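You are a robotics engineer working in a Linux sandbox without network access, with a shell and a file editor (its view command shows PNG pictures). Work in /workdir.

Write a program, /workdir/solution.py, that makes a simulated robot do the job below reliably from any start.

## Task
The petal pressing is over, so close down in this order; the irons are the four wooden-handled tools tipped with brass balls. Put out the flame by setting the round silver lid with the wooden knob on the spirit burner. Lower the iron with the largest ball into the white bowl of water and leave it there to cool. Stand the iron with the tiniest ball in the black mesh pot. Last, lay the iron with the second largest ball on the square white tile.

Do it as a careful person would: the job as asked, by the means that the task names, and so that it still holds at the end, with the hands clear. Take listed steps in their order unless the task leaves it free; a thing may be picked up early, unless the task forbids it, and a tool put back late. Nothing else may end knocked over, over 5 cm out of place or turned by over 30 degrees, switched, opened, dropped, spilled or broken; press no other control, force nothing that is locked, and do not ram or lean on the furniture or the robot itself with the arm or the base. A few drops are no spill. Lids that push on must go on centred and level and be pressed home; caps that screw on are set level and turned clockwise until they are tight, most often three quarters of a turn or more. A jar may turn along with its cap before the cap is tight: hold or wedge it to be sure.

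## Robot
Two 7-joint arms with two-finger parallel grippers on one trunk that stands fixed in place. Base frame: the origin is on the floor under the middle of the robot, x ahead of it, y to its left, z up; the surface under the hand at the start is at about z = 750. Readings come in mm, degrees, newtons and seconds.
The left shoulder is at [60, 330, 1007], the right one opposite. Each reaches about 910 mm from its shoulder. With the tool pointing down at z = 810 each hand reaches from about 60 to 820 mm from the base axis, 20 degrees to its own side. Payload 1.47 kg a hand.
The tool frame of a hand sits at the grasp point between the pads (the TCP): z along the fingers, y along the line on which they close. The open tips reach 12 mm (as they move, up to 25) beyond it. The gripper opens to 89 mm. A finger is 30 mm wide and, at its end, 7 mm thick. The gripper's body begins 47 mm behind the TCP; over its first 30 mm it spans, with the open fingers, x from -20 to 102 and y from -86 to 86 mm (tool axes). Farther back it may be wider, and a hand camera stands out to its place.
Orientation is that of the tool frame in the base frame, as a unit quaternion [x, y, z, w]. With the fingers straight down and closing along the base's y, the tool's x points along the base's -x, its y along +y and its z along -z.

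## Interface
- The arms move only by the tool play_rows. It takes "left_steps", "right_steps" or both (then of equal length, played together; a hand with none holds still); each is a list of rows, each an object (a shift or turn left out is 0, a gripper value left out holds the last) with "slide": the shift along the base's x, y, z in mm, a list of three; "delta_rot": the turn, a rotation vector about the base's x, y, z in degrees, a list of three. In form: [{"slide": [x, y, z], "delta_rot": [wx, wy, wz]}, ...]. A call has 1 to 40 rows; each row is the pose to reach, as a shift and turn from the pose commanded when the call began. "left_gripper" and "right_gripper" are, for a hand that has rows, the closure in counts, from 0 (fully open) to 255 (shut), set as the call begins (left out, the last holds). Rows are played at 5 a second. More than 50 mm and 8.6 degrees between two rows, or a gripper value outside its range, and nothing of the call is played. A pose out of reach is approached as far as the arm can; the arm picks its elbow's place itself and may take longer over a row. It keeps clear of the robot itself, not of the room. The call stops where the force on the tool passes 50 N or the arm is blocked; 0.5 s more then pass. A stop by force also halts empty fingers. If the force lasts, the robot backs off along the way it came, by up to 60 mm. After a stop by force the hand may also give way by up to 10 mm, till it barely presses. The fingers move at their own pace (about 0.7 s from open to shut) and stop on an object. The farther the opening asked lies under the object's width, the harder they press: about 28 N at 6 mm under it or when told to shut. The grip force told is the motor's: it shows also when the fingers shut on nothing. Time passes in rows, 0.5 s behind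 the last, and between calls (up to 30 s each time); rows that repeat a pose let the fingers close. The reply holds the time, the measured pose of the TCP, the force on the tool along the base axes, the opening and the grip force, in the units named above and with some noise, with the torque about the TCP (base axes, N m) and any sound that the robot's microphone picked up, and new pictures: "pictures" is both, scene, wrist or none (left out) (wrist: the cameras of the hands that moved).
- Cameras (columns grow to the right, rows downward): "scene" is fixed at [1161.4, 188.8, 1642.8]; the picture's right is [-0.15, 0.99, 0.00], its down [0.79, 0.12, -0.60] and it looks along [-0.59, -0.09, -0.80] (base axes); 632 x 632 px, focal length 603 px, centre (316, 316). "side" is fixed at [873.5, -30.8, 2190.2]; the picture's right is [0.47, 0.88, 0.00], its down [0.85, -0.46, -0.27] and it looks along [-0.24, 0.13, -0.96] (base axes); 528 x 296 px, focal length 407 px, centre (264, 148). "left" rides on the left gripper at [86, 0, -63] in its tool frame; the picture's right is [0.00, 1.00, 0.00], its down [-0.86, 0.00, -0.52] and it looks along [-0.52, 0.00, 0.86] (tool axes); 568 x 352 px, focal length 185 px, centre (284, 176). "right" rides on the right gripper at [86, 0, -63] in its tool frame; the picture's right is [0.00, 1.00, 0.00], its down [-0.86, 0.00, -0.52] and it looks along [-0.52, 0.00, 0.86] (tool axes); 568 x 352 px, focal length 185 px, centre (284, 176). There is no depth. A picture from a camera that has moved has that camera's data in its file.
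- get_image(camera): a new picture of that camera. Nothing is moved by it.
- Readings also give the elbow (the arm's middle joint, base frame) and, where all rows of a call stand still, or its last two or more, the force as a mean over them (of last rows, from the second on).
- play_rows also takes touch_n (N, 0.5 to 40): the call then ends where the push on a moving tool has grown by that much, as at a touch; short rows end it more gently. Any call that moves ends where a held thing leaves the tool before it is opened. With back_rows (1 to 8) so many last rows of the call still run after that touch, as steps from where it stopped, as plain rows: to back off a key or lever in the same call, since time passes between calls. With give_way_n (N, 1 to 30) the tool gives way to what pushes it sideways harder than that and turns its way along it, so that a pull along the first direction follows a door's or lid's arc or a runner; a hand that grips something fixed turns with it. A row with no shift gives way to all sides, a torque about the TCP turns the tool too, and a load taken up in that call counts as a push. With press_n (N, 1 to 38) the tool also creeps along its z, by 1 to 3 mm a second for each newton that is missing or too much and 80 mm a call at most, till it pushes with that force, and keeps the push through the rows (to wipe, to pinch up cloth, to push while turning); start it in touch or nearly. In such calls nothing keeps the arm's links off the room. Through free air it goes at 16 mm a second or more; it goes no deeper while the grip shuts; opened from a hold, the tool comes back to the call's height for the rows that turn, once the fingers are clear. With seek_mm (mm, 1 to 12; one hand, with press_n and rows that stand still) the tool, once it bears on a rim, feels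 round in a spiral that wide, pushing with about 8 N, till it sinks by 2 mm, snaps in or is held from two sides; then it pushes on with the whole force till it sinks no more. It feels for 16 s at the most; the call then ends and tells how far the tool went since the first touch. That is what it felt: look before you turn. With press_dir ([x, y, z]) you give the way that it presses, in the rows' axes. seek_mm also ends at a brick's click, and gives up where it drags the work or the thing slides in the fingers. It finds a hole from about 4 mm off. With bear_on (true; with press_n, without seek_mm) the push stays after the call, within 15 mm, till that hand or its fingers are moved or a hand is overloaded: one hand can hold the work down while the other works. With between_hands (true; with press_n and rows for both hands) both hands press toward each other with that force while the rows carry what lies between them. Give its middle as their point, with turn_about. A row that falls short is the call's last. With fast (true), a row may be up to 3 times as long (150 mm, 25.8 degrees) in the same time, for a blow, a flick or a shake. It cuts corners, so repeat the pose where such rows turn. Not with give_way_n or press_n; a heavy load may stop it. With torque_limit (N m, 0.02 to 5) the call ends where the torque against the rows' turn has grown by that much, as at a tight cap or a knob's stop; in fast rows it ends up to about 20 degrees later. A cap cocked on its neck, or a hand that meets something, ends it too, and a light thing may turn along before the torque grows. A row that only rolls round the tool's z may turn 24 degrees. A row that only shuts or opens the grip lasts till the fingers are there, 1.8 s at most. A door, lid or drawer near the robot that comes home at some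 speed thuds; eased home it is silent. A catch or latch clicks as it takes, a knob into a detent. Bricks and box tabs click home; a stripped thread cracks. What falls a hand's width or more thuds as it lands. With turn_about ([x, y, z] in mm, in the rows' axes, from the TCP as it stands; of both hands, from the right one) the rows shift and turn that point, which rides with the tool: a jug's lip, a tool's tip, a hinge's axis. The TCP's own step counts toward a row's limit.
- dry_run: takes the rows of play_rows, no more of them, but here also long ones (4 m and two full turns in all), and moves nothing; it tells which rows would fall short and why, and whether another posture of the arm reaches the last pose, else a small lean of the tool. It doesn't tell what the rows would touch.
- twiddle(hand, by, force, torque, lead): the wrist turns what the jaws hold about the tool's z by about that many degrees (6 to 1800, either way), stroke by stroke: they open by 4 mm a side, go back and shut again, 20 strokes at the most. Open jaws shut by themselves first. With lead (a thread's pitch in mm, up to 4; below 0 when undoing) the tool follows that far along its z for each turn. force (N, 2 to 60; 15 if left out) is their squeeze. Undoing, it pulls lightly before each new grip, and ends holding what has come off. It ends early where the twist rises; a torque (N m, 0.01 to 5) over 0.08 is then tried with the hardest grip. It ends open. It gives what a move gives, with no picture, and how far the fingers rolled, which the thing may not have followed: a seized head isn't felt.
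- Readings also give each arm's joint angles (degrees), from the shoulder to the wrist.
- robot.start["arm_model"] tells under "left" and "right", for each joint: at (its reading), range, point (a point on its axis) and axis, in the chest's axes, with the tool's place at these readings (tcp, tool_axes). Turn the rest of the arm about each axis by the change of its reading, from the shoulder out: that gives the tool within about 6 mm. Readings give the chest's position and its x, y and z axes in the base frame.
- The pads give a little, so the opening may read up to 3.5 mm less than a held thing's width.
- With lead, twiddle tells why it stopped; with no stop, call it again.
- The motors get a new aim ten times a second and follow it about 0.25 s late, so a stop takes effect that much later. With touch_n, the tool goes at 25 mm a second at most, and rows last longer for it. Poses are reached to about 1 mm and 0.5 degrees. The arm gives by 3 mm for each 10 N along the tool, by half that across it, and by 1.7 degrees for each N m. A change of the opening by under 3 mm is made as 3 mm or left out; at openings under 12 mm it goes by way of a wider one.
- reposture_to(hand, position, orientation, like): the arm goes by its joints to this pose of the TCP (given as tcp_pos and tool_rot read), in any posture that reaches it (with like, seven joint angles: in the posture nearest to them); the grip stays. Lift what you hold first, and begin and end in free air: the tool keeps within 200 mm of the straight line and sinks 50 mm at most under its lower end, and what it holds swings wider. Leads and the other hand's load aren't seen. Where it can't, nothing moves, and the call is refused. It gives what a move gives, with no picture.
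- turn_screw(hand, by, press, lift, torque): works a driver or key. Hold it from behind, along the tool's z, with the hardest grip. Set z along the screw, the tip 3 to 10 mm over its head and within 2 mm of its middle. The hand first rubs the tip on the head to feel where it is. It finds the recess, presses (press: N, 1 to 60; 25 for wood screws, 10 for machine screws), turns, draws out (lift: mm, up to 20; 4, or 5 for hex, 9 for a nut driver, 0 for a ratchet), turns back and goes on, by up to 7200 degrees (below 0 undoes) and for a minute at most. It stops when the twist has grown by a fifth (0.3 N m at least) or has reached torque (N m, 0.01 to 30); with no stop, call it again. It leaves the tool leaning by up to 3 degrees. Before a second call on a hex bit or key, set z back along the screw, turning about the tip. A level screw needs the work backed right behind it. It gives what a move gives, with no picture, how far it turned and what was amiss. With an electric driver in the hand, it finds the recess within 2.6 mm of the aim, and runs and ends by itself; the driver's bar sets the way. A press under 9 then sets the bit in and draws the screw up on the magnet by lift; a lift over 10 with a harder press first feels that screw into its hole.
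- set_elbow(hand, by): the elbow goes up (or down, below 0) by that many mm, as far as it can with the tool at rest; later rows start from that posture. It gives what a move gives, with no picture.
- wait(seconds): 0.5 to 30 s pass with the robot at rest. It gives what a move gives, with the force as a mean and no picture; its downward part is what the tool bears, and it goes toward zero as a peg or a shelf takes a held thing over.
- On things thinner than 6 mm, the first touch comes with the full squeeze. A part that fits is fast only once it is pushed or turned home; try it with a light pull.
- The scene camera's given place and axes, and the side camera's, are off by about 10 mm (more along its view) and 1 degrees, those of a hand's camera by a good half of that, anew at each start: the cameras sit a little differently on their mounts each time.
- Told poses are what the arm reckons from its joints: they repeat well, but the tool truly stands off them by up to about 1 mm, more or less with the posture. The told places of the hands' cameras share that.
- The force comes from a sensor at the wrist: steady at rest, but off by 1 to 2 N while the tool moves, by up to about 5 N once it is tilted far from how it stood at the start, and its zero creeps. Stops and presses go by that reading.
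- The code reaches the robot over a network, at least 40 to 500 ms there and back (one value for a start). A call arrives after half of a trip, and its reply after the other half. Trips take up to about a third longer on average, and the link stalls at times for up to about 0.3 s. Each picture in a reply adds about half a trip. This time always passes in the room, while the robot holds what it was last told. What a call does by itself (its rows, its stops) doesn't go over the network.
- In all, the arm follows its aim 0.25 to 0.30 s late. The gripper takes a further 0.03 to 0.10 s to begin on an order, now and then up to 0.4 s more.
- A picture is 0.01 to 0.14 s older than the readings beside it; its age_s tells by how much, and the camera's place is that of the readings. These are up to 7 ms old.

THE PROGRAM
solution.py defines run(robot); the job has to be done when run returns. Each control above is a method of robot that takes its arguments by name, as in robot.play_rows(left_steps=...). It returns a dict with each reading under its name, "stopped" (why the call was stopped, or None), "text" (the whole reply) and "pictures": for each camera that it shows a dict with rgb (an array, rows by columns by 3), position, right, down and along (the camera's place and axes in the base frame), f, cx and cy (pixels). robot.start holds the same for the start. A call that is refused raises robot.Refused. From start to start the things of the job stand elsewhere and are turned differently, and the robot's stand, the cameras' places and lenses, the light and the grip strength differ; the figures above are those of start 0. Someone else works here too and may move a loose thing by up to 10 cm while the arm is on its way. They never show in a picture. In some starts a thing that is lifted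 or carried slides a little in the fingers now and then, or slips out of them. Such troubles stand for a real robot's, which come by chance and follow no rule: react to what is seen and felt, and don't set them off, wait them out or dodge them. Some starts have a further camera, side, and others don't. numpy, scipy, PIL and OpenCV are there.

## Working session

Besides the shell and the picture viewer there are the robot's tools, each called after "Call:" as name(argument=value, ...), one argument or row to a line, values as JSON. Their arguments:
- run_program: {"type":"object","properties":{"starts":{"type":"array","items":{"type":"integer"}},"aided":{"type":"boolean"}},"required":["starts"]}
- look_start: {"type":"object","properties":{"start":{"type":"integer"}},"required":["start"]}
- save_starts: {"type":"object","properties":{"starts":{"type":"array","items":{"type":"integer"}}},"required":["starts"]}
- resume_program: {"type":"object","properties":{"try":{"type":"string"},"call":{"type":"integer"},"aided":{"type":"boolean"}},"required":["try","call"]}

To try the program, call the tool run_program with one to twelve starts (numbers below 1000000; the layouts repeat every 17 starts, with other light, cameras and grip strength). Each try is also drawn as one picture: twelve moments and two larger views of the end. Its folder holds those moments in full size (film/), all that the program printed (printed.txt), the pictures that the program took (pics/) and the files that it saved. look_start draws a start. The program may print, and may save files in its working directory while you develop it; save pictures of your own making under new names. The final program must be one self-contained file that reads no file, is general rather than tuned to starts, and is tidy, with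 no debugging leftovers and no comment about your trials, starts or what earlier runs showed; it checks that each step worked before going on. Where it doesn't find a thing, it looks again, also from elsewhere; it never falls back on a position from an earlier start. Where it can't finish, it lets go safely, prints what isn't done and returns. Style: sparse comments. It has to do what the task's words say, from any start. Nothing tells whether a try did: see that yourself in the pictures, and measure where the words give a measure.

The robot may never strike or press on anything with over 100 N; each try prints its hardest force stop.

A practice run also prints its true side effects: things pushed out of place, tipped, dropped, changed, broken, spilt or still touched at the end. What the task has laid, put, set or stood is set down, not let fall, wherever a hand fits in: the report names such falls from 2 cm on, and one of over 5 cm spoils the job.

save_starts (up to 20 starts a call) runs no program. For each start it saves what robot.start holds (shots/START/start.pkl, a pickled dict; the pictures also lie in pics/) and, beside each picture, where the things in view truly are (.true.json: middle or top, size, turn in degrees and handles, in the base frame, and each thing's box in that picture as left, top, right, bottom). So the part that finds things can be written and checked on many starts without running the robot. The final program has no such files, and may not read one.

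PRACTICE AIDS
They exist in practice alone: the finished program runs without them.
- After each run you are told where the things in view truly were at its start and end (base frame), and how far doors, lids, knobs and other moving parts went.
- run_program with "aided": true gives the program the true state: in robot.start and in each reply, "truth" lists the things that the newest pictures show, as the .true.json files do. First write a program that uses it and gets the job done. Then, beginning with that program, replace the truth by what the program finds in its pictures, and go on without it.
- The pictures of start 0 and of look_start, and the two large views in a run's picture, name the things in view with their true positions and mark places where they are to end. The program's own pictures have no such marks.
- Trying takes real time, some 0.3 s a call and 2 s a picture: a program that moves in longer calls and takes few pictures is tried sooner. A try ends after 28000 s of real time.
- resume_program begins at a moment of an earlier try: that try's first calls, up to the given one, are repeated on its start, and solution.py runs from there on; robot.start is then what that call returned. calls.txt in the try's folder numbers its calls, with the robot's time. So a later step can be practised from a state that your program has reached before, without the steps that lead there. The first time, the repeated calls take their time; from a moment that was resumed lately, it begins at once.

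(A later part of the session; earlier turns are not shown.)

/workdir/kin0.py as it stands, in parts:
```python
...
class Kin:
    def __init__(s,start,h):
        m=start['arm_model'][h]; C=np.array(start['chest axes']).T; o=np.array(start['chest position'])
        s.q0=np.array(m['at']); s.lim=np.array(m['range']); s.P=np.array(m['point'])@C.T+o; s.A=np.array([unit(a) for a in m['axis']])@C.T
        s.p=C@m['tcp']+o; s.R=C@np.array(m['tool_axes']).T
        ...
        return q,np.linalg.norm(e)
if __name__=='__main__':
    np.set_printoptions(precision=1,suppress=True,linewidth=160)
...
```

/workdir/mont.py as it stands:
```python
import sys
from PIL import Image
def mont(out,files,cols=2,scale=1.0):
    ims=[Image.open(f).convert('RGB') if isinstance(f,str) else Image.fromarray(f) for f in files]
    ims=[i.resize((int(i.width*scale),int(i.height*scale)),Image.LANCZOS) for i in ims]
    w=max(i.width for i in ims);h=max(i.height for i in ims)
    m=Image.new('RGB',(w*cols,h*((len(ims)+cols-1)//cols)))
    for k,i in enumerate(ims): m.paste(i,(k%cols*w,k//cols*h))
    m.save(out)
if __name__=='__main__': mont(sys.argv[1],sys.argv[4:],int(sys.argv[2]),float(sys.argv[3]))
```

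```bash
cd /workdir; cat > b2.py <<'E'
import numpy as np, pickle
from scipy.spatial.transform import Rotation as Rot
UP=np.array([0,0,1.])
def unit(v): v=np.asarray(v,float); return v/np.linalg.norm(v)
def wrap(a): return (a+180)%360-180
def rot(v): return Rot.from_rotvec(v,degrees=True).as_matrix()
def rotvec(R): return Rot.from_matrix(R).as_rotvec(degrees=True)
def heading(a): return np.array([np.cos(np.radians(a)),np.sin(np.radians(a)),0])
def azimuth(v): return np.degrees(np.arctan2(v[1],v[0]))
def tool_frame(yaw,tilt=0): return rot(UP*yaw)@rot([0,-tilt,0])@np.diag([1.,-1,-1])
def swing_twist(R):
    a=np.cross(-UP,R[:,2]); s=a/max(np.linalg.norm(a),1e-9)*np.degrees(np.arccos(np.clip(-R[2,2],-1,1)))
    return s,azimuth(rot(-s)@R[:,0])
SH={'left':np.array([60,330,1007.]),'right':np.array([60,-330,1007.])}
def path(h,p0,R0,p1,R1,step=35,ang=7):
    (s0,y0),(s1,y1)=swing_twist(R0),swing_twist(R1)
    a0,a1=azimuth(p0-150*R0[:,2]-SH[h]),azimuth(p1-150*R1[:,2]-SH[h])
    dy=wrap(y1-y0)
    if abs(dy)>45: dy=a1+wrap(y1-a1)-a0-wrap(y0-a0)
    n=int(np.ceil(max(np.linalg.norm(p1-p0)/step,np.hypot(dy,np.linalg.norm(s1-s0))/ang,1)))
    return [(p0+(p1-p0)*t,rot(s0+(s1-s0)*t)@tool_frame(y0+dy*t)) for t in np.arange(1,n+1)/n]
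class B:
    def __init__(s,robot):
        s.r=robot; s.last=dict(robot.start); s.T={}; s.shots=[]; s.upd(robot.start,'start')
    def upd(s,o,tag=''):
        s.last.update(o)
        for t in o.get('truth',[]) or []: s.T[t['name']]=t
        for c,p in o.get('pictures',{}).items(): s.shots.append(dict(p,cam=c,tag=tag,state={k:v for k,v in s.last.items() if k not in('pictures','text','truth')},truth=dict(s.T)))
        return o
    def pose(s,h): return np.array(s.last[h+'_tcp_pos']),Rot.from_quat(s.last[h+'_tool_rot']).as_matrix()
    def play(s,h,P,grip=None,hold=0,tag='',pictures='none',**k):
        P=P+[P[-1]]*hold
        while P:
            p0,R0=s.pose(h); ch,P=P[:22],P[22:]
            k[h+'_steps']=[{'slide':(p-p0).tolist(),'delta_rot':rotvec(R@R0.T).tolist()} for p,R in ch]
            if grip is not None: k[h+'_gripper']=int(np.clip((88.9-grip)/.35,0,255))
            o=s.upd(s.r.play_rows(pictures='none' if P else pictures,**k),tag)
            if o['stopped']: break
        print(tag,h[0],o['t'],'err',np.round(o[h+'_tcp_pos']-ch[-1][0],1),'at',o[h+'_tcp_pos'],'F',o[h+'_force'],'M',o[h+'_ft_torque'],'gap',o[h+'_finger_gap'],o[h+'_grasp_force'],'q',np.round(o[h+'_joint angles']).astype(int),o['stopped'] or '',[ (k,v) for k,v in o.items() if 'sound' in k])
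        return o
    def move(s,h,p,R=None,step=35,ang=7,**k):
        p0,R0=s.pose(h)
        return s.play(h,path(h,p0,R0,np.asarray(p,float),R0 if R is None else R,step,ang),**k)
    def grip(s,h,g,**k): return s.move(h,s.pose(h)[0],grip=g,hold=3,**k)
    def aim(s,h,target,dist,yaw,tilt,**k):
        R=tool_frame(yaw,tilt); cam=np.asarray(target,float)-R@np.array([-0.5165,0,0.8563])*dist
        return s.move(h,cam-R@np.array([86,0,-63.]),R,hold=2,**k)
    def save(s): pickle.dump(dict(shots=s.shots,start={k:v for k,v in s.r.start.items() if k!='pictures'}),open('shots.pkl','wb'))
E
cat b2.py > solution.py; cat >> solution.py <<'E'
def run(robot):
    b=B(robot)
    T=dict(b.T); c=lambda n:np.array(b.T[n]['centre'],float)
    b.move('left',[380,380,1100],tool_frame(-120))
    for h,s in(('right',1),('left',-1)):
        for (x,y,d,yaw,tilt) in((400,-130,350,160,15),(420,-120,360,80,5),(430,-140,340,0,15),(720,-100,390,130,0)):
            b.aim(h,[x,s*y,750],d,s*yaw,tilt,pictures='wrist',tag='survey')
        if h=='right':
            b.aim(h,c('spirit burner'),270,120,20,pictures='wrist',tag='burner')
            b.aim(h,c('spirit burner'),260,40,5,pictures='wrist',tag='burner')
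            b.aim(h,c('large ball iron'),220,-50,25,pictures='wrist',tag='large')
            b.aim(h,c('snuffer lid'),170,60,15,pictures='wrist',tag='lid')
            b.aim(h,c('water bowl'),230,30,20,pictures='wrist',tag='bowl')
        else:
            b.aim(h,c('tiny ball iron'),200,-90,25,pictures='wrist',tag='tiny')
        b.move(h,b.pose(h)[0]+[0,0,80])
        b.move(h,[380,-380*s,1100],tool_frame(120*s))
    b.upd(robot.get_image(camera='scene'),'clear')
    b.upd(robot.get_image(camera='side'),'clear')
    b.save()
E
```

```text
(no output)
```

Call:
run_program(
  starts=[13],
  aided=true,
)

```text
start 13: the program ran to its end; ended at 60 s after 21 calls; force stops 0; side effects: none; picture: runs/003_start13/film.png
truly, at the start (base frame, mm): snuffer lid middle [313.0, 79.0, 769.0], turned 90.0 degrees; spirit burner middle [369.0, -142.0, 776.0], turned 110.0 degrees; large ball iron middle [254.0, -41.0, 770.0], turned 127.0 degrees; water bowl middle [462.0, 34.0, 778.0], turned 90.0 degrees; tiny ball iron middle [237.0, 261.0, 763.0], turned 89.0 degrees; pen pot middle [758.0, -9.0, 799.0], turned 25.0 degrees; medium ball iron middle [290.0, 252.0, 764.0], turned 91.0 degrees; ceramic tile top [438.0, 234.0, 758.0], turned 90.0 degrees; ceramic tile middle [438.0, 234.0, 754.0], turned 90.0 degrees; dial middle [332.0, 409.0, 798.0], turned to 0.0 degrees (shut 0.0, open 355.0); sponge middle [434.0, 399.0, 766.0]; kitchen timer middle [332.0, 409.0, 767.0], turned 90.0 degrees; lighter trigger middle [568.0, 195.0, 760.0], slid to -0.0 (shut 0.0, open 8.0); long lighter middle [577.0, 181.0, 760.0], turned 90.0 degrees; silk petal middle [447.0, -190.0, 757.0], its own corners [[467.0, -204.0, 758.0], [470.0, -178.0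, 757.0], [430.0, -171.0, 757.0], [430.0, -218.0, 760.0]], 100% lying open; silk petal middle [449.0, -221.0, 756.0], its own corners [[467.0, -237.0, 756.0], [469.0, -203.0, 756.0], [437.0, -203.0, 757.0], [422.0, -237.0, 757.0]], 100% lying open
truly, at the end (base frame, mm): snuffer lid middle [313.0, 79.0, 769.0], turned 90.0 degrees; spirit burner middle [369.0, -142.0, 776.0], turned 110.0 degrees; large ball iron middle [254.0, -41.0, 770.0], turned 127.0 degrees; water bowl middle [462.0, 34.0, 778.0], turned 90.0 degrees; tiny ball iron middle [237.0, 261.0, 763.0], turned 89.0 degrees; pen pot middle [758.0, -9.0, 799.0], turned 25.0 degrees; medium ball iron middle [290.0, 252.0, 764.0], turned 91.0 degrees; ceramic tile top [438.0, 234.0, 758.0], turned 90.0 degrees; dial middle [332.0, 409.0, 798.0], turned to 0.0 degrees (shut 0.0, open 355.0); silk petal middle [300.0, -361.0, 798.0], its own corners [[321.0, -381.0, 797.0], [321.0, -338.0, 799.0], [286.0, -325.0, 801.0], [281.0, -390.0, 797.0]], 100% lying open; kitchen timer middle [332.0, 409.0, 767.0], turned 90.0 degrees; sponge middle [434.0, 399.0, 766.0]; pressing cushion middle [285.0, -333.0, 775.0]; silk petal middle [407.0, -318.0, 757.0], its own corners [[425.0, -337.0, 758.0], [420.0, -296.0, 758.0], [389.0, -295.0, 758.0], [387.0, -346.0, 756.0]], 100% lying open; silk petal middle [431.0, -313.0, 757.0], its own corners [[447.0, -335.0, 757.0], [450.0, -296.0, 757.0], [406.0, -289.0, 756.0], [416.0, -331.0, 756.0]], 100% lying open; silk petal middle [434.0, -301.0, 758.0], its own corners [[450.0, -322.0, 758.0], [449.0, -279.0, 759.0], [403.0, -291.0, 757.0], [416.0, -323.0, 757.0]], 100% lying open
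truly, parts that move: dial turns from 0 (shut) to 355 (open) degrees: 0 at the start, 0 to 0 on the way, 0 at the end; lighter trigger slides from 0 (shut) to 8 (open) mm: -0 at the start, -0 to -0 on the way, -0 at the end
] F [0.1, 0.1, -0.1] M [-0.01, 0.01, 0.0] gap 88.7 0.1 q [ 45  -4  -9 116   3  64 -46]  []
survey r 11.3 err [-0.5 -0.9  0.1] at [457.0, -140.9, 993.7] F [0.1, 0.0, -0.2] M [-0.01, 0.0, 0.0] gap 88.7 0.0 q [ 35 -16  -6 133 -12  50  35]  []
survey r 16.2 err [0.7 0.2 0.4] at [646.5, -11.4, 1021.4] F [0.2, 0.3, 0.1] M [-0.04, 0.03, 0.0] gap 88.7 0.0 q [  28   50    2   34   -2   96 -101]  []
burner r 19.1 err [-0.2  0.2 -0.5] at [372.4, -148.1, 951.8] F [0.1, 0.2, 0.2] M [-0.02, 0.02, 0.01] gap 88.7 0.0 q [  21  -17   -2  138   21   65 -111]  []
burner r 22.5 err [ 0.1  0.  -0.3] at [395.3, -120.0, 938.9] F [0.0, 0.1, -0.2] M [-0.01, 0.0, 0.0] gap 88.7 0.2 q [ 10 -17  20 139   8  52 -14]  []
large r 26.4 err [-0.  -0.   0.5] at [236.0, -19.6, 895.8] F [0.0, -0.1, -0.5] M [0.0, -0.03, 0.0] gap 88.7 0.1 q [ -7 -28  76 137   5  62 111]  []
lid r 30.8 err [ 0.4  0.2 -0.4] at [303.6, 62.2, 848.8] F [0.0, 0.2, -0.2] M [-0.02, 0.01, 0.0] gap 88.7 0.1 q [  5   2  53 143  -2  21   0]  []
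bowl r 32.9 err [-0.1 -0.   0.5] at [448.9, 26.5, 915.6] F [-0.1, 0.1, -0.3] M [-0.01, -0.03, -0.02] gap 88.7 0.1 q [  1   4  43 129 -15  29  25]  []
 r 34.3 err [-0.8 -0.4  0.5] at [448.1, 26.1, 996.1] F [-0.2, 0.1, -0.3] M [0.0, -0.04, -0.01] gap 88.7 0.0 q [  0  -4  43 122  -3  42  16]  []
 r 37.9 err [ 0.2  0.  -0.6] at [380.2, -380.0, 1099.4] F [0.2, 0.2, -0.3] M [-0.02, 0.03, 0.0] gap 88.7 0.1 q [   5  -30  -10  122   -5   87 -124]  []
survey l 40.5 err [-0.1 -0.  -0.2] at [371.4, 119.6, 1003.0] F [0.0, 0.2, -0.1] M [-0.03, 0.01, 0.0] gap 88.7 0.1 q [  46  -12  -17  122    8   79 -133]  []
survey l 44.0 err [ 0.1  0.2 -0.3] at [433.7, 43.2, 1002.7] F [0.1, 0.2, -0.2] M [-0.04, 0.02, -0.01] gap 88.7 0.0 q [ 42  -4  -6 116   4  64 -46]  []
survey l 47.4 err [ 0.6 -0.2  0.9] at [458.1, 139.8, 994.5] F [0.0, -0.1, -0.3] M [0.01, -0.01, 0.0] gap 88.7 0.0 q [ 33 -16  -4 133 -11  50  35]  []
survey l 52.2 err [-0.8  0.1 -0.5] at [645.0, 11.7, 1020.5] F [0.1, 0.1, -0.3] M [-0.02, 0.02, 0.0] gap 88.7 0.1 q [  27   49    4   36   -3   95 -101]  []
tiny l 56.4 err [0.  0.1 0.1] at [237.0, 291.2, 868.5] F [0.0, 0.1, -0.4] M [-0.05, 0.0, 0.0] gap 88.7 0.0 q [  -3  -61  -17  178   10   67 -106]  []
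 l 57.6 err [-0.2  0.1  0.5] at [236.8, 291.3, 949.0] F [-0.1, 0.1, -0.2] M [-0.04, -0.01, 0.0] gap 88.7 0.0 q [ -1 -66 -15 167  12  81 -99]  []
 l 59.6 err [ 0.8 -0.1 -0.2] at [380.8, 379.9, 1099.8] F [0.1, 0.1, -0.3] M [-0.02, 0.02, -0.01] gap 88.7 0.0 q [  10  -30  -13  122   -7   88 -121]  []
```

```bash
cd /workdir; mkdir -p src; cat > src/p0_head.py <<'E'
"""Closes down a petal-pressing table: lid on the burner, three irons to the bowl, the pot and the tile."""
import itertools

import cv2
import numpy as np
from scipy import ndimage
from scipy.optimize import least_squares
from scipy.spatial.transform import Rotation

TABLE = 750.0
UP = np.array([0.0, 0.0, 1.0])
HANDS = ("left", "right")


# ---------------------------------------------------------------- geometry

def unit(v):
    v = np.asarray(v, float)
    return v / np.maximum(np.linalg.norm(v, axis=-1, keepdims=True), 1e-9)


def wrap(angle):
    return (angle + 180) % 360 - 180


def rot(vector):
    return Rotation.from_rotvec(vector, degrees=True).as_matrix()


def rotvec(matrix):
    return Rotation.from_matrix(matrix).as_rotvec(degrees=True)


def direction(yaw, rise=0.0):
    a, b = np.radians(yaw), np.radians(rise)
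    return np.array([np.cos(a) * np.cos(b), np.sin(a) * np.cos(b), np.sin(b)])


def azimuth(v):
    return np.degrees(np.arctan2(v[1], v[0]))


def elevation(v):
    return np.degrees(np.arctan2(v[2], np.hypot(v[0], v[1])))


def at_height(p, z):
    return np.array([p[0], p[1], z], float)


def apart(a, b):
    return float(np.hypot(a[0] - b[0], a[1] - b[1]))


def tool_frame(yaw, tilt=0.0):
    """Fingers down, camera side toward yaw; tilt swings the fingers toward yaw."""
    return rot(UP * yaw) @ rot([0, -tilt, 0]) @ np.diag([1.0, -1.0, -1.0])


E
cat > src/p1_cam.py <<'E'
# ---------------------------------------------------------------- cameras

class Grid:
    """A square raster on a level plane, rows along x and columns along y."""

    def __init__(self, low, high, step):
        self.low, self.step = np.array(low[:2], float), step
        self.shape = tuple(int(n) for n in (np.array(high[:2]) - self.low) / step + 1)

    def points(self, z):
        rows, cols = np.indices(self.shape)
        return np.dstack([self.low[0] + rows * self.step, self.low[1] + cols * self.step,
                          np.full(self.shape, z)])

    def place(self, row, col, z):
        return np.array([self.low[0] + row * self.step, self.low[1] + col * self.step, z])

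    def cell(self, p):
        return tuple(np.round((np.asarray(p[:2]) - self.low) / self.step).astype(int))


WORKSPACE = Grid((100, -660), (1100, 660), 2.0)


class View:
    """One picture. mounts maps each camera to its correction (shift, turn) in its own axes."""

    def __init__(self, name, picture, mounts, gap=None, blockers=()):
        self.name, self.mounts = name, mounts
        self.rgb = np.asarray(picture["rgb"], np.float32)
        self.f, self.middle = picture["f"], np.array([picture["cx"], picture["cy"]]) - 0.5
        axes = np.column_stack([picture["right"], picture["down"], picture["along"]])
        self.told = np.array(picture["position"], float), Rotation.from_matrix(axes).as_matrix()
        self.clear = np.ones(self.rgb.shape[:2], np.float32)
        if gap is not None:
            self._mask_fingers(gap)
        for centre, radius in blockers:
            self._mask_ball(centre, radius)

    def pose(self, mount=None):
        mount = self.mounts.get(self.name, np.zeros(6)) if mount is None else mount
        return self.told[0] + self.told[1] @ mount[:3], self.told[1] @ rot(mount[3:])

    def project(self, points):
        eye, axes = self.pose()
        c = (np.asarray(points, float) - eye) @ axes
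        return np.where(c[..., 2:] > 5, c[..., :2] / np.maximum(c[..., 2:], 5) * self.f + self.middle, -1e4)

    def sample(self, layer, pixels):
        pixels = np.asarray(pixels, np.float32)
        return cv2.remap(layer, pixels[..., 0], pixels[..., 1], cv2.INTER_LINEAR)

    def sees(self, points):
        return self.sample(self.clear, self.project(points)[None])[0] > 0.99

    def from_above(self, layer, grid, z):
        pixels = self.project(grid.points(z))
        return self.sample(layer, pixels), self.sample(self.clear, pixels) > 0.99

    def pixel_size(self, p):
        eye, axes = self.pose()
        return max((p - eye) @ axes[:, 2], 1.0) / self.f

    def _mask_fingers(self, gap):
        s = gap / 89
        outline = np.array([(-6 + 74 * s, 12 + 16 * s), (26 + 88 * s, 12 + 16 * s), (50 + 110 * s, 70 + 15 * s),
                            (170 + 90 * s, 150), (190 + 90 * s, 180), (-6 + 105 * s, 180), (-6 + 70 * s, 90)])
        for side in (-1, 1):
            corners = outline * (side, 1) * self.f / 185 + self.middle
            cv2.fillPoly(self.clear, [corners.astype(np.int32)], 0)
        self.clear[-28:] = 0

    def _mask_ball(self, centre, radius):
        eye = self.pose()[0]
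        ray = unit(centre - eye)
        a = unit(np.cross(ray, [0.3, 0.5, 0.8]))
        turn = np.linspace(0, 2 * np.pi, 16)[:, None]
        ring = self.project(centre + radius * (np.cos(turn) * a + np.sin(turn) * np.cross(ray, a)))
        if np.abs(ring).max() < 5000:
            cv2.fillPoly(self.clear, [ring.astype(np.int32)], 0)


def texture_tracks(views, reach):
    """Patches of the table top that several views share, as lists of (view index, pixel)."""
    grid, half, maps = WORKSPACE, 9, []
    for view in views:
        top, seen = view.from_above(np.log(view.rgb.mean(2) + 20), grid, TABLE + 3)
        eye = view.pose()[0]
        seen &= np.linalg.norm(grid.points(TABLE)[..., :2] - eye[:2], axis=2) < 1.35 * (eye[2] - TABLE)
        top = cv2.GaussianBlur(top, (0, 0), 0.9) - cv2.GaussianBlur(top, (0, 0), 4)
        maps.append((top, cv2.erode(seen.astype(np.uint8), np.ones((2 * half + 7,) * 2), borderValue=0)))
    margin, tracks = half + reach, []
    taken = np.zeros(grid.shape, np.uint8)
    taken[margin:-margin, margin:-margin] = 1
    for i, (top, seen) in enumerate(maps):
        corners = cv2.goodFeaturesToTrack(np.tanh(top * 15), 350, 0.01, 10, mask=seen & taken, blockSize=11)
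        for col, row in [] if corners is None else corners[:, 0].astype(int):
            patch = top[row - half:row + half + 1, col - half:col + half + 1]
            track = [(i, grid.place(row, col, TABLE + 3))]
            for j, (other, other_seen) in enumerate(maps):
                if j == i or not other_seen[row, col]:
                    continue
                area = other[row - margin:row + margin + 1, col - margin:col + margin + 1]
                score = cv2.matchTemplate(area, patch, cv2.TM_CCOEFF_NORMED)
                r, c = np.unravel_index(score.argmax(), score.shape)
                if score[r, c] < 0.75 or min(r, c) == 0 or max(r, c) == 2 * reach:
                    continue
                s = score[r - 1:r + 2, c - 1:c + 2].astype(float)
                mixed = (s[2, 2] + s[0, 0] - s[0, 2] - s[2, 0]) / 4
                curve = np.array([[s[0, 1] + s[2, 1] - 2 * s[1, 1], mixed], [mixed, s[1, 0] + s[1, 2] - 2 * s[1, 1]]])
                if np.linalg.eigvalsh(curve)[1] > -0.025:
                    continue
                dr, dc = np.linalg.solve(curve, [s[0, 1] - s[2, 1], s[1, 0] - s[1, 2]]) / 2
                track.append((j, grid.place(row + r - reach + dr, col + c - reach + dc, TABLE + 3)))
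            if len(track) > 1:
                tracks.append([(j, views[j].project(p)) for j, p in track])
                cv2.circle(taken, (int(col), int(row)), 7, 0, -1)
    return tracks


def calibrate(views, mounts):
    """Corrects the camera mounts so that all views agree on the table's texture; returns the misfit in mm."""
    names = sorted({view.name for view in views})
    spread = np.concatenate([[6, 6, 6, 0.7, 0.7, 0.7] if n in HANDS else [10, 10, 20, 1, 1, 1] for n in names])
    misfit = np.inf
    for reach, tolerance in ((22, 3.0), (7, 1.0), (5, 0.6)):
        tracks = texture_tracks(views, reach)
        if len(tracks) < 30:
            return np.inf
        which = np.array([j for track in tracks for j, _ in track])
        point = np.array([k for k, track in enumerate(tracks) for _ in track])
        rays = np.array([np.append((px - views[j].middle) / views[j].f, 1) for track in tracks for j, px in track])
        weight = np.ones(len(which))

        def misses(x):
            poses = [view.pose(x.reshape(-1, 6)[names.index(view.name)]) for view in views]
            eyes = np.array([p[0] for p in poses])[which]
            d = np.einsum("nij,nj->ni", np.array([p[1] for p in poses])[which], rays)
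            slope = d[:, :2] / d[:, 2:]
            hit = eyes[:, :2] + slope * (TABLE - eyes[:, 2:])
            total = np.bincount(point, weight)
            for a in (hit, slope):
                for k in (0, 1):
                    a[:, k] -= (np.bincount(point, weight * a[:, k]) / total)[point]
            firmness = np.bincount(point, weight * (slope ** 2).sum(1))
            height = -np.bincount(point, weight * (slope * hit).sum(1)) / (firmness + 1e-3)
            return hit + slope * height[point, None], height, firmness

        def residuals(x):
            miss, height, _ = misses(x)
            return np.concatenate([(miss * np.sqrt(weight)[:, None]).ravel(), height * on_table, 2 * x / spread])

        x = np.concatenate([mounts.get(n, np.zeros(6)) for n in names])
        for scale in (6, 3, 1.5, 1, 1):
            miss, height, firmness = misses(x)
            weight = 1 / (1 + (miss ** 2).sum(1) / (scale * tolerance) ** 2) ** 2 + 1e-6
            on_table = 0.3 * np.sqrt(np.minimum(firmness, 1)) / (1 + (height / (2 * scale * tolerance)) ** 2)
            x = least_squares(residuals, x, x_scale=spread, max_nfev=4).x
        mounts.update(zip(names, x.reshape(-1, 6)))
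        miss, height, firmness = misses(x)
        misfit = float(np.median(np.linalg.norm(miss, axis=1)))
        DEBUG('calib', reach, len(tracks), np.bincount(which), round(misfit, 2), np.histogram(height[firmness > .1], np.arange(-6, 14, 1))[0])
    return misfit


E
cat > dev.py <<'E'
import numpy as np,pickle,glob,time,sys
np.set_printoptions(precision=1,suppress=True,linewidth=170)
VERB=True
def DEBUG(*a):
    if VERB: print(*a)
for f in sorted(glob.glob('/workdir/src/p*.py')): exec(compile(open(f).read(),f,'exec'),globals())
from mont import mont
def load(run):
    D=pickle.load(open(glob.glob(f'/workdir/runs/{run}/**/shots.pkl',recursive=True)[0],'rb')); mounts={}; V=[]
    for s in D['shots']:
        v=View(s['cam'],s,mounts,s['state'].get(s['cam']+'_finger_gap')); v.tag=s['tag']; v.state=s['state']; v.truth=s.get('truth'); V.append(v)
    return V,mounts,D
E
cat > t1.py <<'E'
from dev import *
V,m,D=load('003_start13')
t=time.time(); calibrate([v for v in V if v.tag in('start','survey') and v.name!='side'],m); print(time.time()-t,{k:np.round(v,2).tolist() for k,v in m.items()})
m1=dict(m); m.clear()
calibrate([v for v in V if v.tag not in('start','survey') and v.name in('right','scene') or v.name=='left'],m); print({k:np.round(v,2).tolist() for k,v in m.items()})
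m.update(m1)
g=Grid((150,-450),(900,450),2.0)
ims=[]
for v in V:
    if v.tag in('survey',) or v.tag=='clear':
        t,s=v.from_above(v.rgb,g,TABLE); ims.append((t*(0.4+0.6*s[...,None])).astype(np.uint8))
mont('v/a.png',ims[:9],3,1)
E
python3 t1.py
```

```text
calib 22 1048 [607 693 327 394 314 399 321 336 297 265 298] 0.38 [  0   0   2   3  34 280  70  22  29   9   9 153  34   9  24   7   9  16  23]
calib 7 950 [551 606 301 352 304 366 321 317 277 235 287] 0.31 [  1   1   0   4   8 147 207  27  14  12   9  57 116  15  20   3   8   8  14]
calib 5 946 [538 614 265 346 301 372 326 306 274 221 291] 0.27 [  0   0   0   2   8 150 195  19  13  11   5  55 126  17  15   2   6  12   6]
4.8482346534729 {'left': [-4.0, 2.54, 1.15, -0.29, -0.07, 0.8], 'right': [-1.77, -0.95, -7.82, 0.23, -0.03, -0.05], 'scene': [0.3, 1.9, -1.67, 0.42, 0.39, -0.47]}
calib 22 755 [354 267 214 132  73 172 345 274 258 221  57 529] 0.34 [  0   0   1   3  53 221  21  18  11   4  32 106  19  14  16   4   4  15  11]
calib 7 696 [311 254 206 120  72 156 312 251 250 207  46 495] 0.27 [  1   0   1   2  11 175  96   9   7   6   3  75  66  13  13   3   3  13  11]
calib 5 669 [302 243 189 126  60 154 301 227 223 203  51 465] 0.22 [  0   0   0   3   9 153 111   7   4   4   3  73  65   9  14   5   3   8   8]
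{'left': [-4.17, 2.4, 1.45, -0.31, -0.04, 0.75], 'right': [-1.79, -0.84, -6.89, 0.27, -0.02, -0.13], 'scene': [0.95, 2.11, -0.88, 0.42, 0.36, -0.52]}
```

View /workdir/v/a.png

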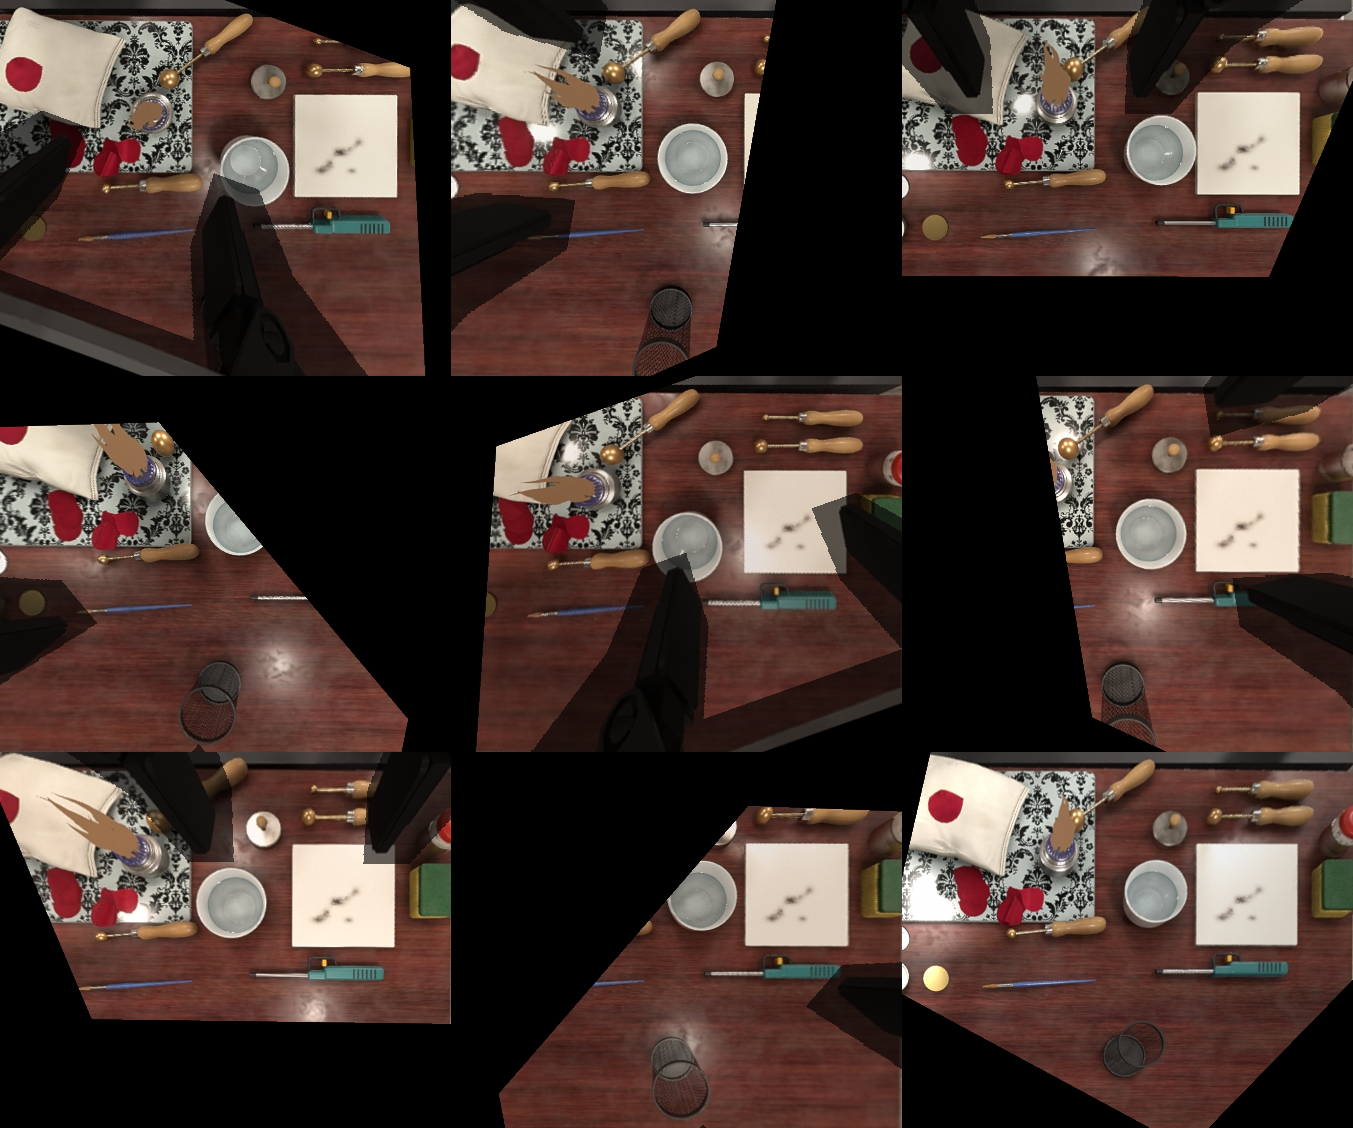

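```bash
cd /workdir; cat > t2.py <<'E'
from dev import *
VERB=False
V,m,D=load('003_start13')
calibrate([v for v in V if v.name!='side'],m)
pickle.dump(m,open('m13.pkl','wb'))
T=V[-1].truth
def plane(v,o,a,b,ra,rb,k):
    s,t=np.meshgrid(np.arange(ra[0],ra[1],1/k),np.arange(rb[1],rb[0],-1/k))
    im=v.sample(v.rgb,v.project(o+s[...,None]*a+t[...,None]*b)).astype(np.uint8).copy()
    for x in range(-200,200,10):
        if ra[0]<x<ra[1]:
            X=int((x-ra[0])*k); cv2.line(im,(X,0),(X,8),(0,255,0)); cv2.line(im,(X,im.shape[0]-8),(X,im.shape[0]),(0,255,0))
            if x%20==0: cv2.putText(im,str(x),(X-8,20),0,.4,(0,255,0))
        if rb[0]<x<rb[1]:
            Y=int((rb[1]-x)*k); cv2.line(im,(0,Y),(8,Y),(0,255,0)); cv2.putText(im,str(x),(10,Y+4),0,.4,(0,255,0))
            for xx in range(-200,200,10): cv2.circle(im,(int((xx-ra[0])*k),Y),1,(0,255,255),-1)
    return im
if __name__=='__main__':
    ims=[]
    for n,tag,tl in(('large ball iron','large',3),('tiny ball iron','tiny',-1),('medium ball iron','tiny',0)):
        v=[v for v in V if v.tag==tag][0]; c=np.array(T[n]['centre']); a=direction(T[n]['yaw']+180,tl)
        ims.append(plane(v,c,a,unit(np.cross(c-v.pose()[0],a)),(-115,115),(-25,25),5.5))
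    c=np.array(T['small ball iron']['centre']) if 'small ball iron' in T else None
    v=[v for v in V if v.tag=='burner'][1]; a=direction(T['small ball iron']['yaw']+180,-2)
    ims.append(plane(v,c,a,unit(np.cross(c-v.pose()[0],a)),(-115,115),(-25,25),5.5))
    mont('v/a.png',ims,1,1)
E
python3 t2.py
```

```text
calib 22 1230 [786 698 341 415 324 408 334 293 237 139  73 178 341 295 263 305  58 787] 0.37 [  0   0   1   2  25 265 121  30  27  13  10 135  67  11  27   5   9  16  24]
calib 7 1182 [759 636 295 378 305 392 343 291 246 129  62 162 320 273 235 300  41 759] 0.3 [  0   0   0   4  11 138 251  26  13  12   9  44 154  12  16   6   8  17  16]
calib 5 1186 [748 627 269 365 304 396 343 290 232 124  55 161 301 259 224 287  29 747] 0.26 [  0   0   0   3  10 155 216  25  15  12   4  40 156  18  17   3   5   8  11]
```

View /workdir/v/a.png

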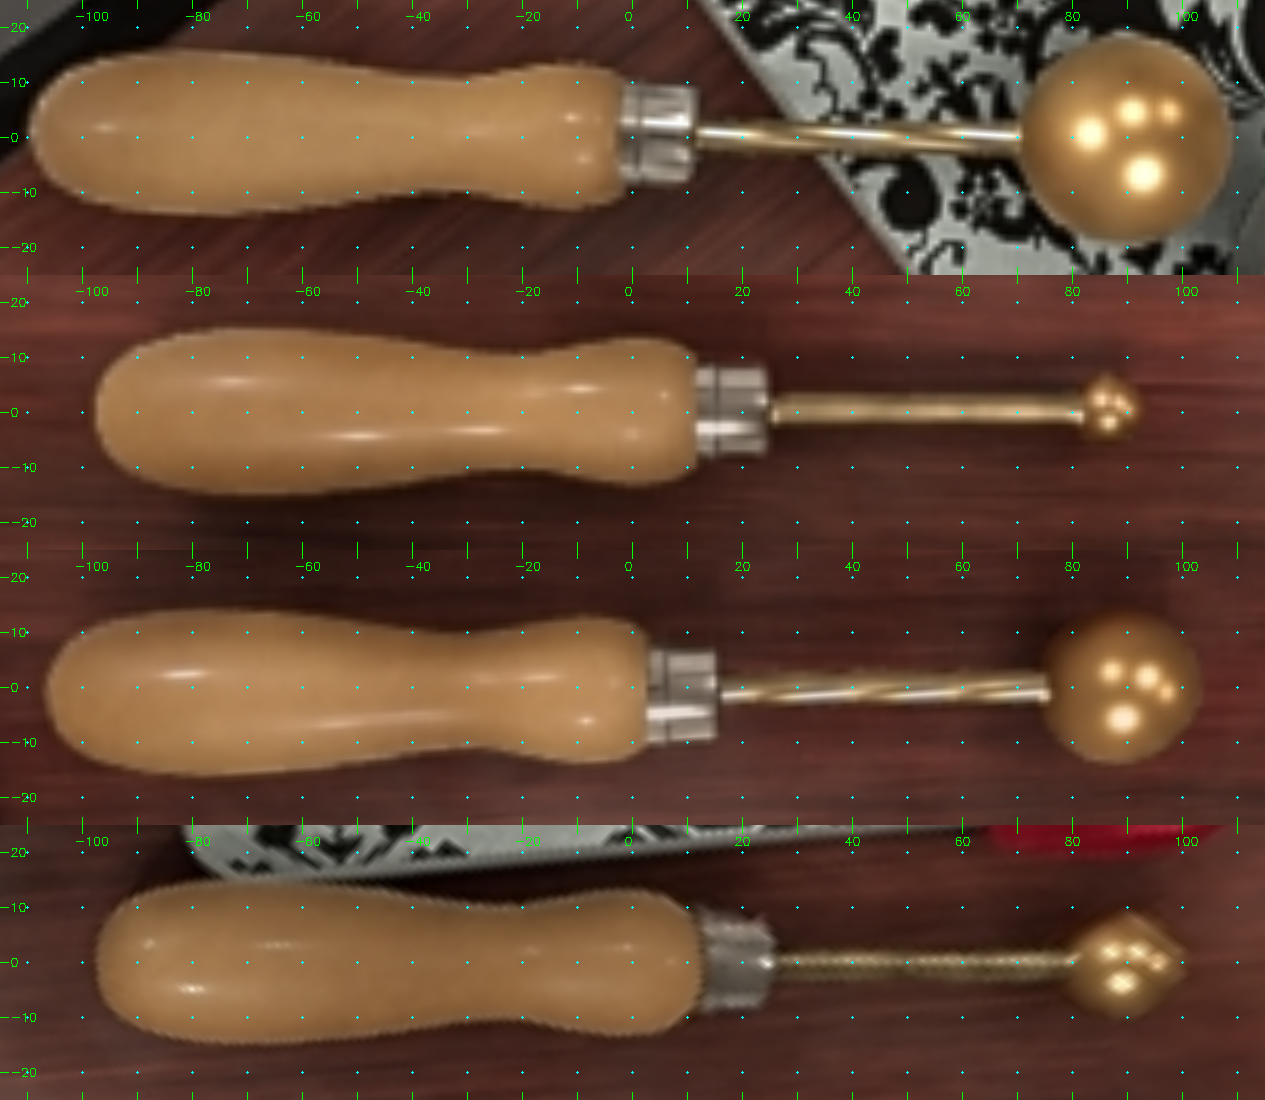

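```bash
cd /workdir; cat > t3.py <<'E'
import dev; dev.VERB=False
from t2 import *
ims=[]
def side(v,c,w,zr,k):
    d=c-v.pose()[0]; a=unit(np.cross(d,UP)); return plane(v,at_height(c,750),a,UP,(-w,w),zr,k)
def ringed(v,c,rings,size,k):
    p=v.project(c); h=size/v.pixel_size(c)
    M=np.array([[k/h,0,k-p[0]*k/h],[0,k/h,k-p[1]*k/h]]); im=cv2.warpAffine(v.rgb,M,(2*k,2*k),flags=cv2.INTER_CUBIC).clip(0,255).astype(np.uint8)
    for r,z in rings:
        for t in range(0,360,12):
            q=M@np.append(v.project(at_height(c,z)+r*direction(t)),1); cv2.circle(im,(int(round(q[0])),int(round(q[1]))),1,(0,255,0),-1)
    return im
if __name__=='__main__':
    c=np.array(T['spirit burner']['centre'])
    for i in(12,13,14,15): print(i,V[i].name,V[i].tag)
    by=lambda t:[v for v in V if v.tag==t]
    for v in by('burner')+by('large')+by('lid'): ims.append(ringed(v,c,[(38.5,756),(33,795)],60,165))
    c=np.array(T['snuffer lid']['centre'])
    for v in by('lid')+by('large')+by('tiny')+by('bowl'): ims.append(ringed(v,c,[(34,750),(0,779)],50,165))
    c=np.array(T['water bowl']['centre'])
    for v in by('lid')+by('tiny'): ims.append(ringed(v,c,[(57,806),(28,750)],80,165))
    c=np.array(T['pen pot']['centre'])
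    for v in (by('survey')[3],by('clear')[0]): ims.append(ringed(v,c,[(40,848),(40,750)],70,165))
    mont('v/a.png',ims,4,1)
E
python3 t3.py
```

```text
12 right bowl
13 left survey
14 left survey
15 left survey
```

View /workdir/v/a.png

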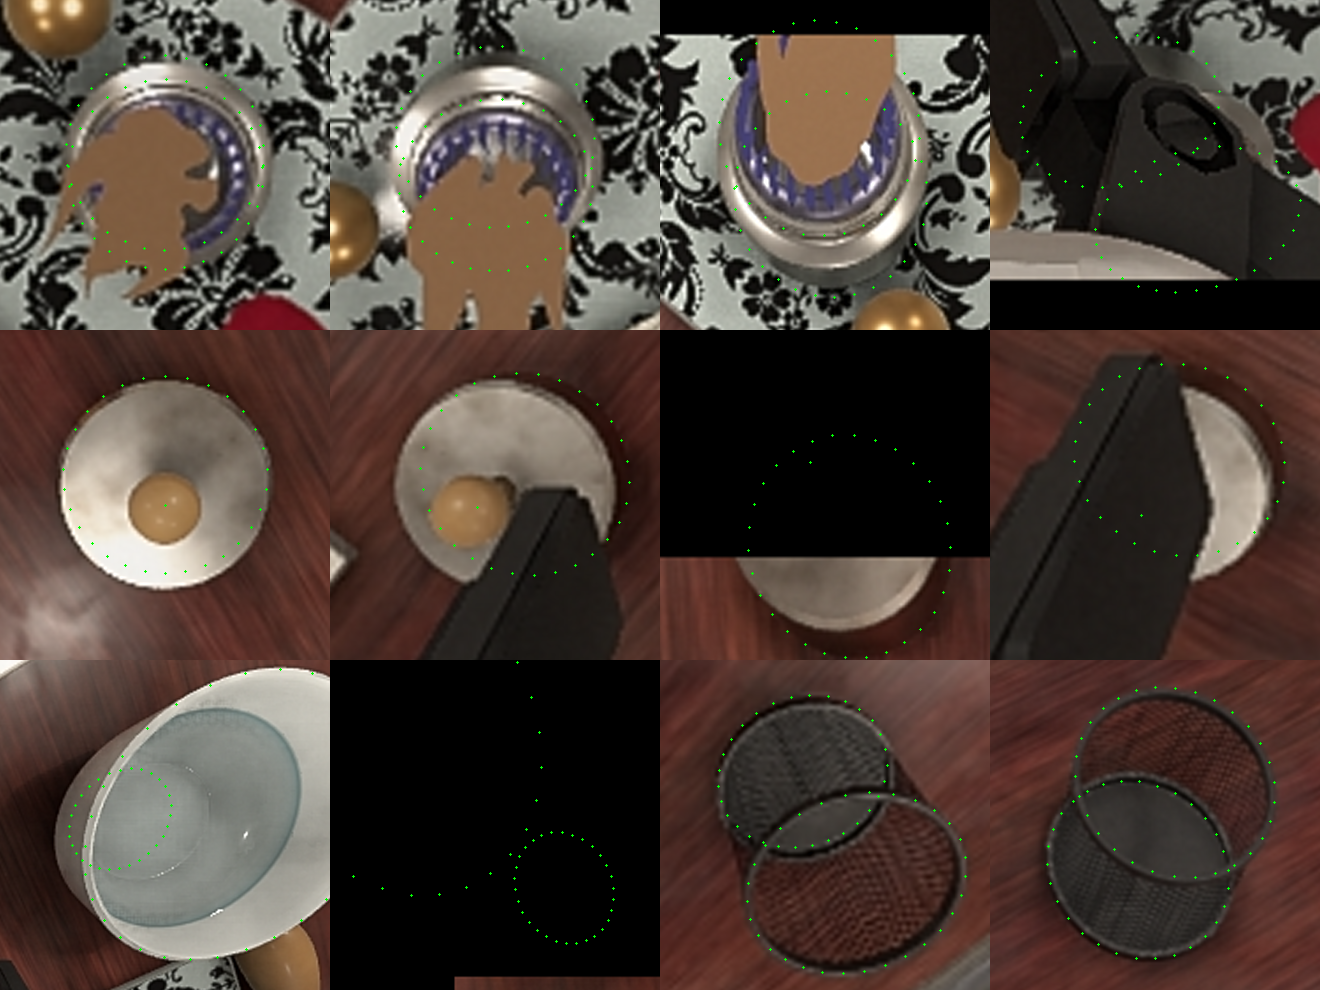

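```bash
cd /workdir; cat b2.py > solution.py; cat >> solution.py <<'E'
def run(robot):
    b=B(robot)
    c=lambda n:np.array(b.T[n]['centre'],float)
    def weigh(h,tag):
        o=b.upd(robot.wait(seconds=1.5)); print(tag,'W',o[h+'_force'],o[h+'_ft_torque'])
    b.move('left',[380,380,1100],tool_frame(-120))
    h='right'
    for (x,y,d,yaw,tilt) in((400,-130,350,160,15),(420,-120,360,80,5),(430,-140,340,0,15)):
        b.aim(h,[x,y,750],d,yaw,tilt,pictures='wrist',tag='survey')
    bu=c('spirit burner'); lid=c('snuffer lid')
    b.move(h,[lid[0]+20,lid[1]+30,950],tool_frame(90,-15))
    b.move(h,[bu[0]-40,bu[1]+120,850],tool_frame(100,-15),pictures='wrist',tag='side')
    b.move(h,[lid[0],lid[1],880],tool_frame(60))
    b.move(h,[lid[0],lid[1],830],grip=45,pictures='wrist',tag='hover')
    b.move(h,[lid[0],lid[1],789],step=15,touch_n=5)
    b.grip(h,0,pictures='wrist',tag='lidgrip')
    b.move(h,[lid[0],lid[1],900],pictures='wrist',tag='lidup'); weigh(h,'lid')
    b.move(h,[bu[0],bu[1],900],pictures='both',tag='over')
    b.move(h,[bu[0],bu[1],845],pictures='both',tag='over2')
    o=b.move(h,[bu[0],bu[1],815],step=2,touch_n=4,pictures='both',tag='seat'); print(o['text'][:80],o.keys()); weigh(h,'seat')
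    b.grip(h,45)
    b.move(h,[bu[0],bu[1],930],pictures='both',tag='done'); print(b.T['snuffer lid'])
    def pick(h,n,s,al):
        t=b.T[n]; L=t['size'][0]; sg={'large':1,'mediu':0,'tiny ':-1}[n[:5]]
        r=np.radians(t['tilt']*sg); a=heading(t['yaw']+180)*np.cos(r)+UP*np.sin(r); g=c(n)+a*(s-L/2)
        R=tool_frame(t['yaw']+180,al); al_=np.radians(al)
        z=752+23.5*np.cos(al_)+15*abs(np.sin(al_)); p=g-R[:,2]*(z-g[2])/np.cos(al_)
        b.move(h,p+[0,0,150],R,grip=46); b.move(h,p+[0,0,40],pictures='wrist',tag='hover'); weigh(h,'empty')
        b.move(h,p,step=15,touch_n=6); b.grip(h,0,pictures='wrist',tag='grip')
        p,R=b.pose(h); tip=R.T@(c(n)+a*(L/2-(L-176)/2)-p); ax=R.T@a
        b.move(h,p+[0,0,30],step=10,pictures='both',tag='up'); weigh(h,n); print(b.T[n])
        b.move(h,p+[0,0,130],step=20,pictures='both',tag='up2'); weigh(h,n); print(b.T[n])
        return tip,ax
    def put(h,ball,Rn,tip,**k): return b.move(h,ball-Rn@tip,Rn,**k)
    tip,ax=pick(h,'large ball iron',80,10)
    bw=c('water bowl'); Rn=tool_frame(-20,10-35); e=heading(-20)
    put(h,bw+e*10+[0,0,90],Rn,tip,step=20,ang=4,pictures='both',tag='overbowl'); print(b.T['large ball iron'])
    put(h,bw+e*10+[0,0,15],Rn,tip,step=15)
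    put(h,bw+e*10+[0,0,-15],Rn,tip,step=2,touch_n=3,pictures='both',tag='inbowl'); weigh(h,'bowl'); print(b.T['large ball iron'])
    b.grip(h,36,pictures='both',tag='rel'); b.grip(h,50); print(b.T['large ball iron'])
    p,R=b.pose(h); b.move(h,p-R[:,2]*70,pictures='both',tag='bowldone'); print(b.T['large ball iron'],b.T['water bowl'])
    b.move(h,[350,-150,1050]); b.move(h,[350,-380,1100],tool_frame(120))
    h='left'
    tip,ax=pick(h,'tiny ball iron',60,20)
    b.save()
E
```

```text
(no output)
```

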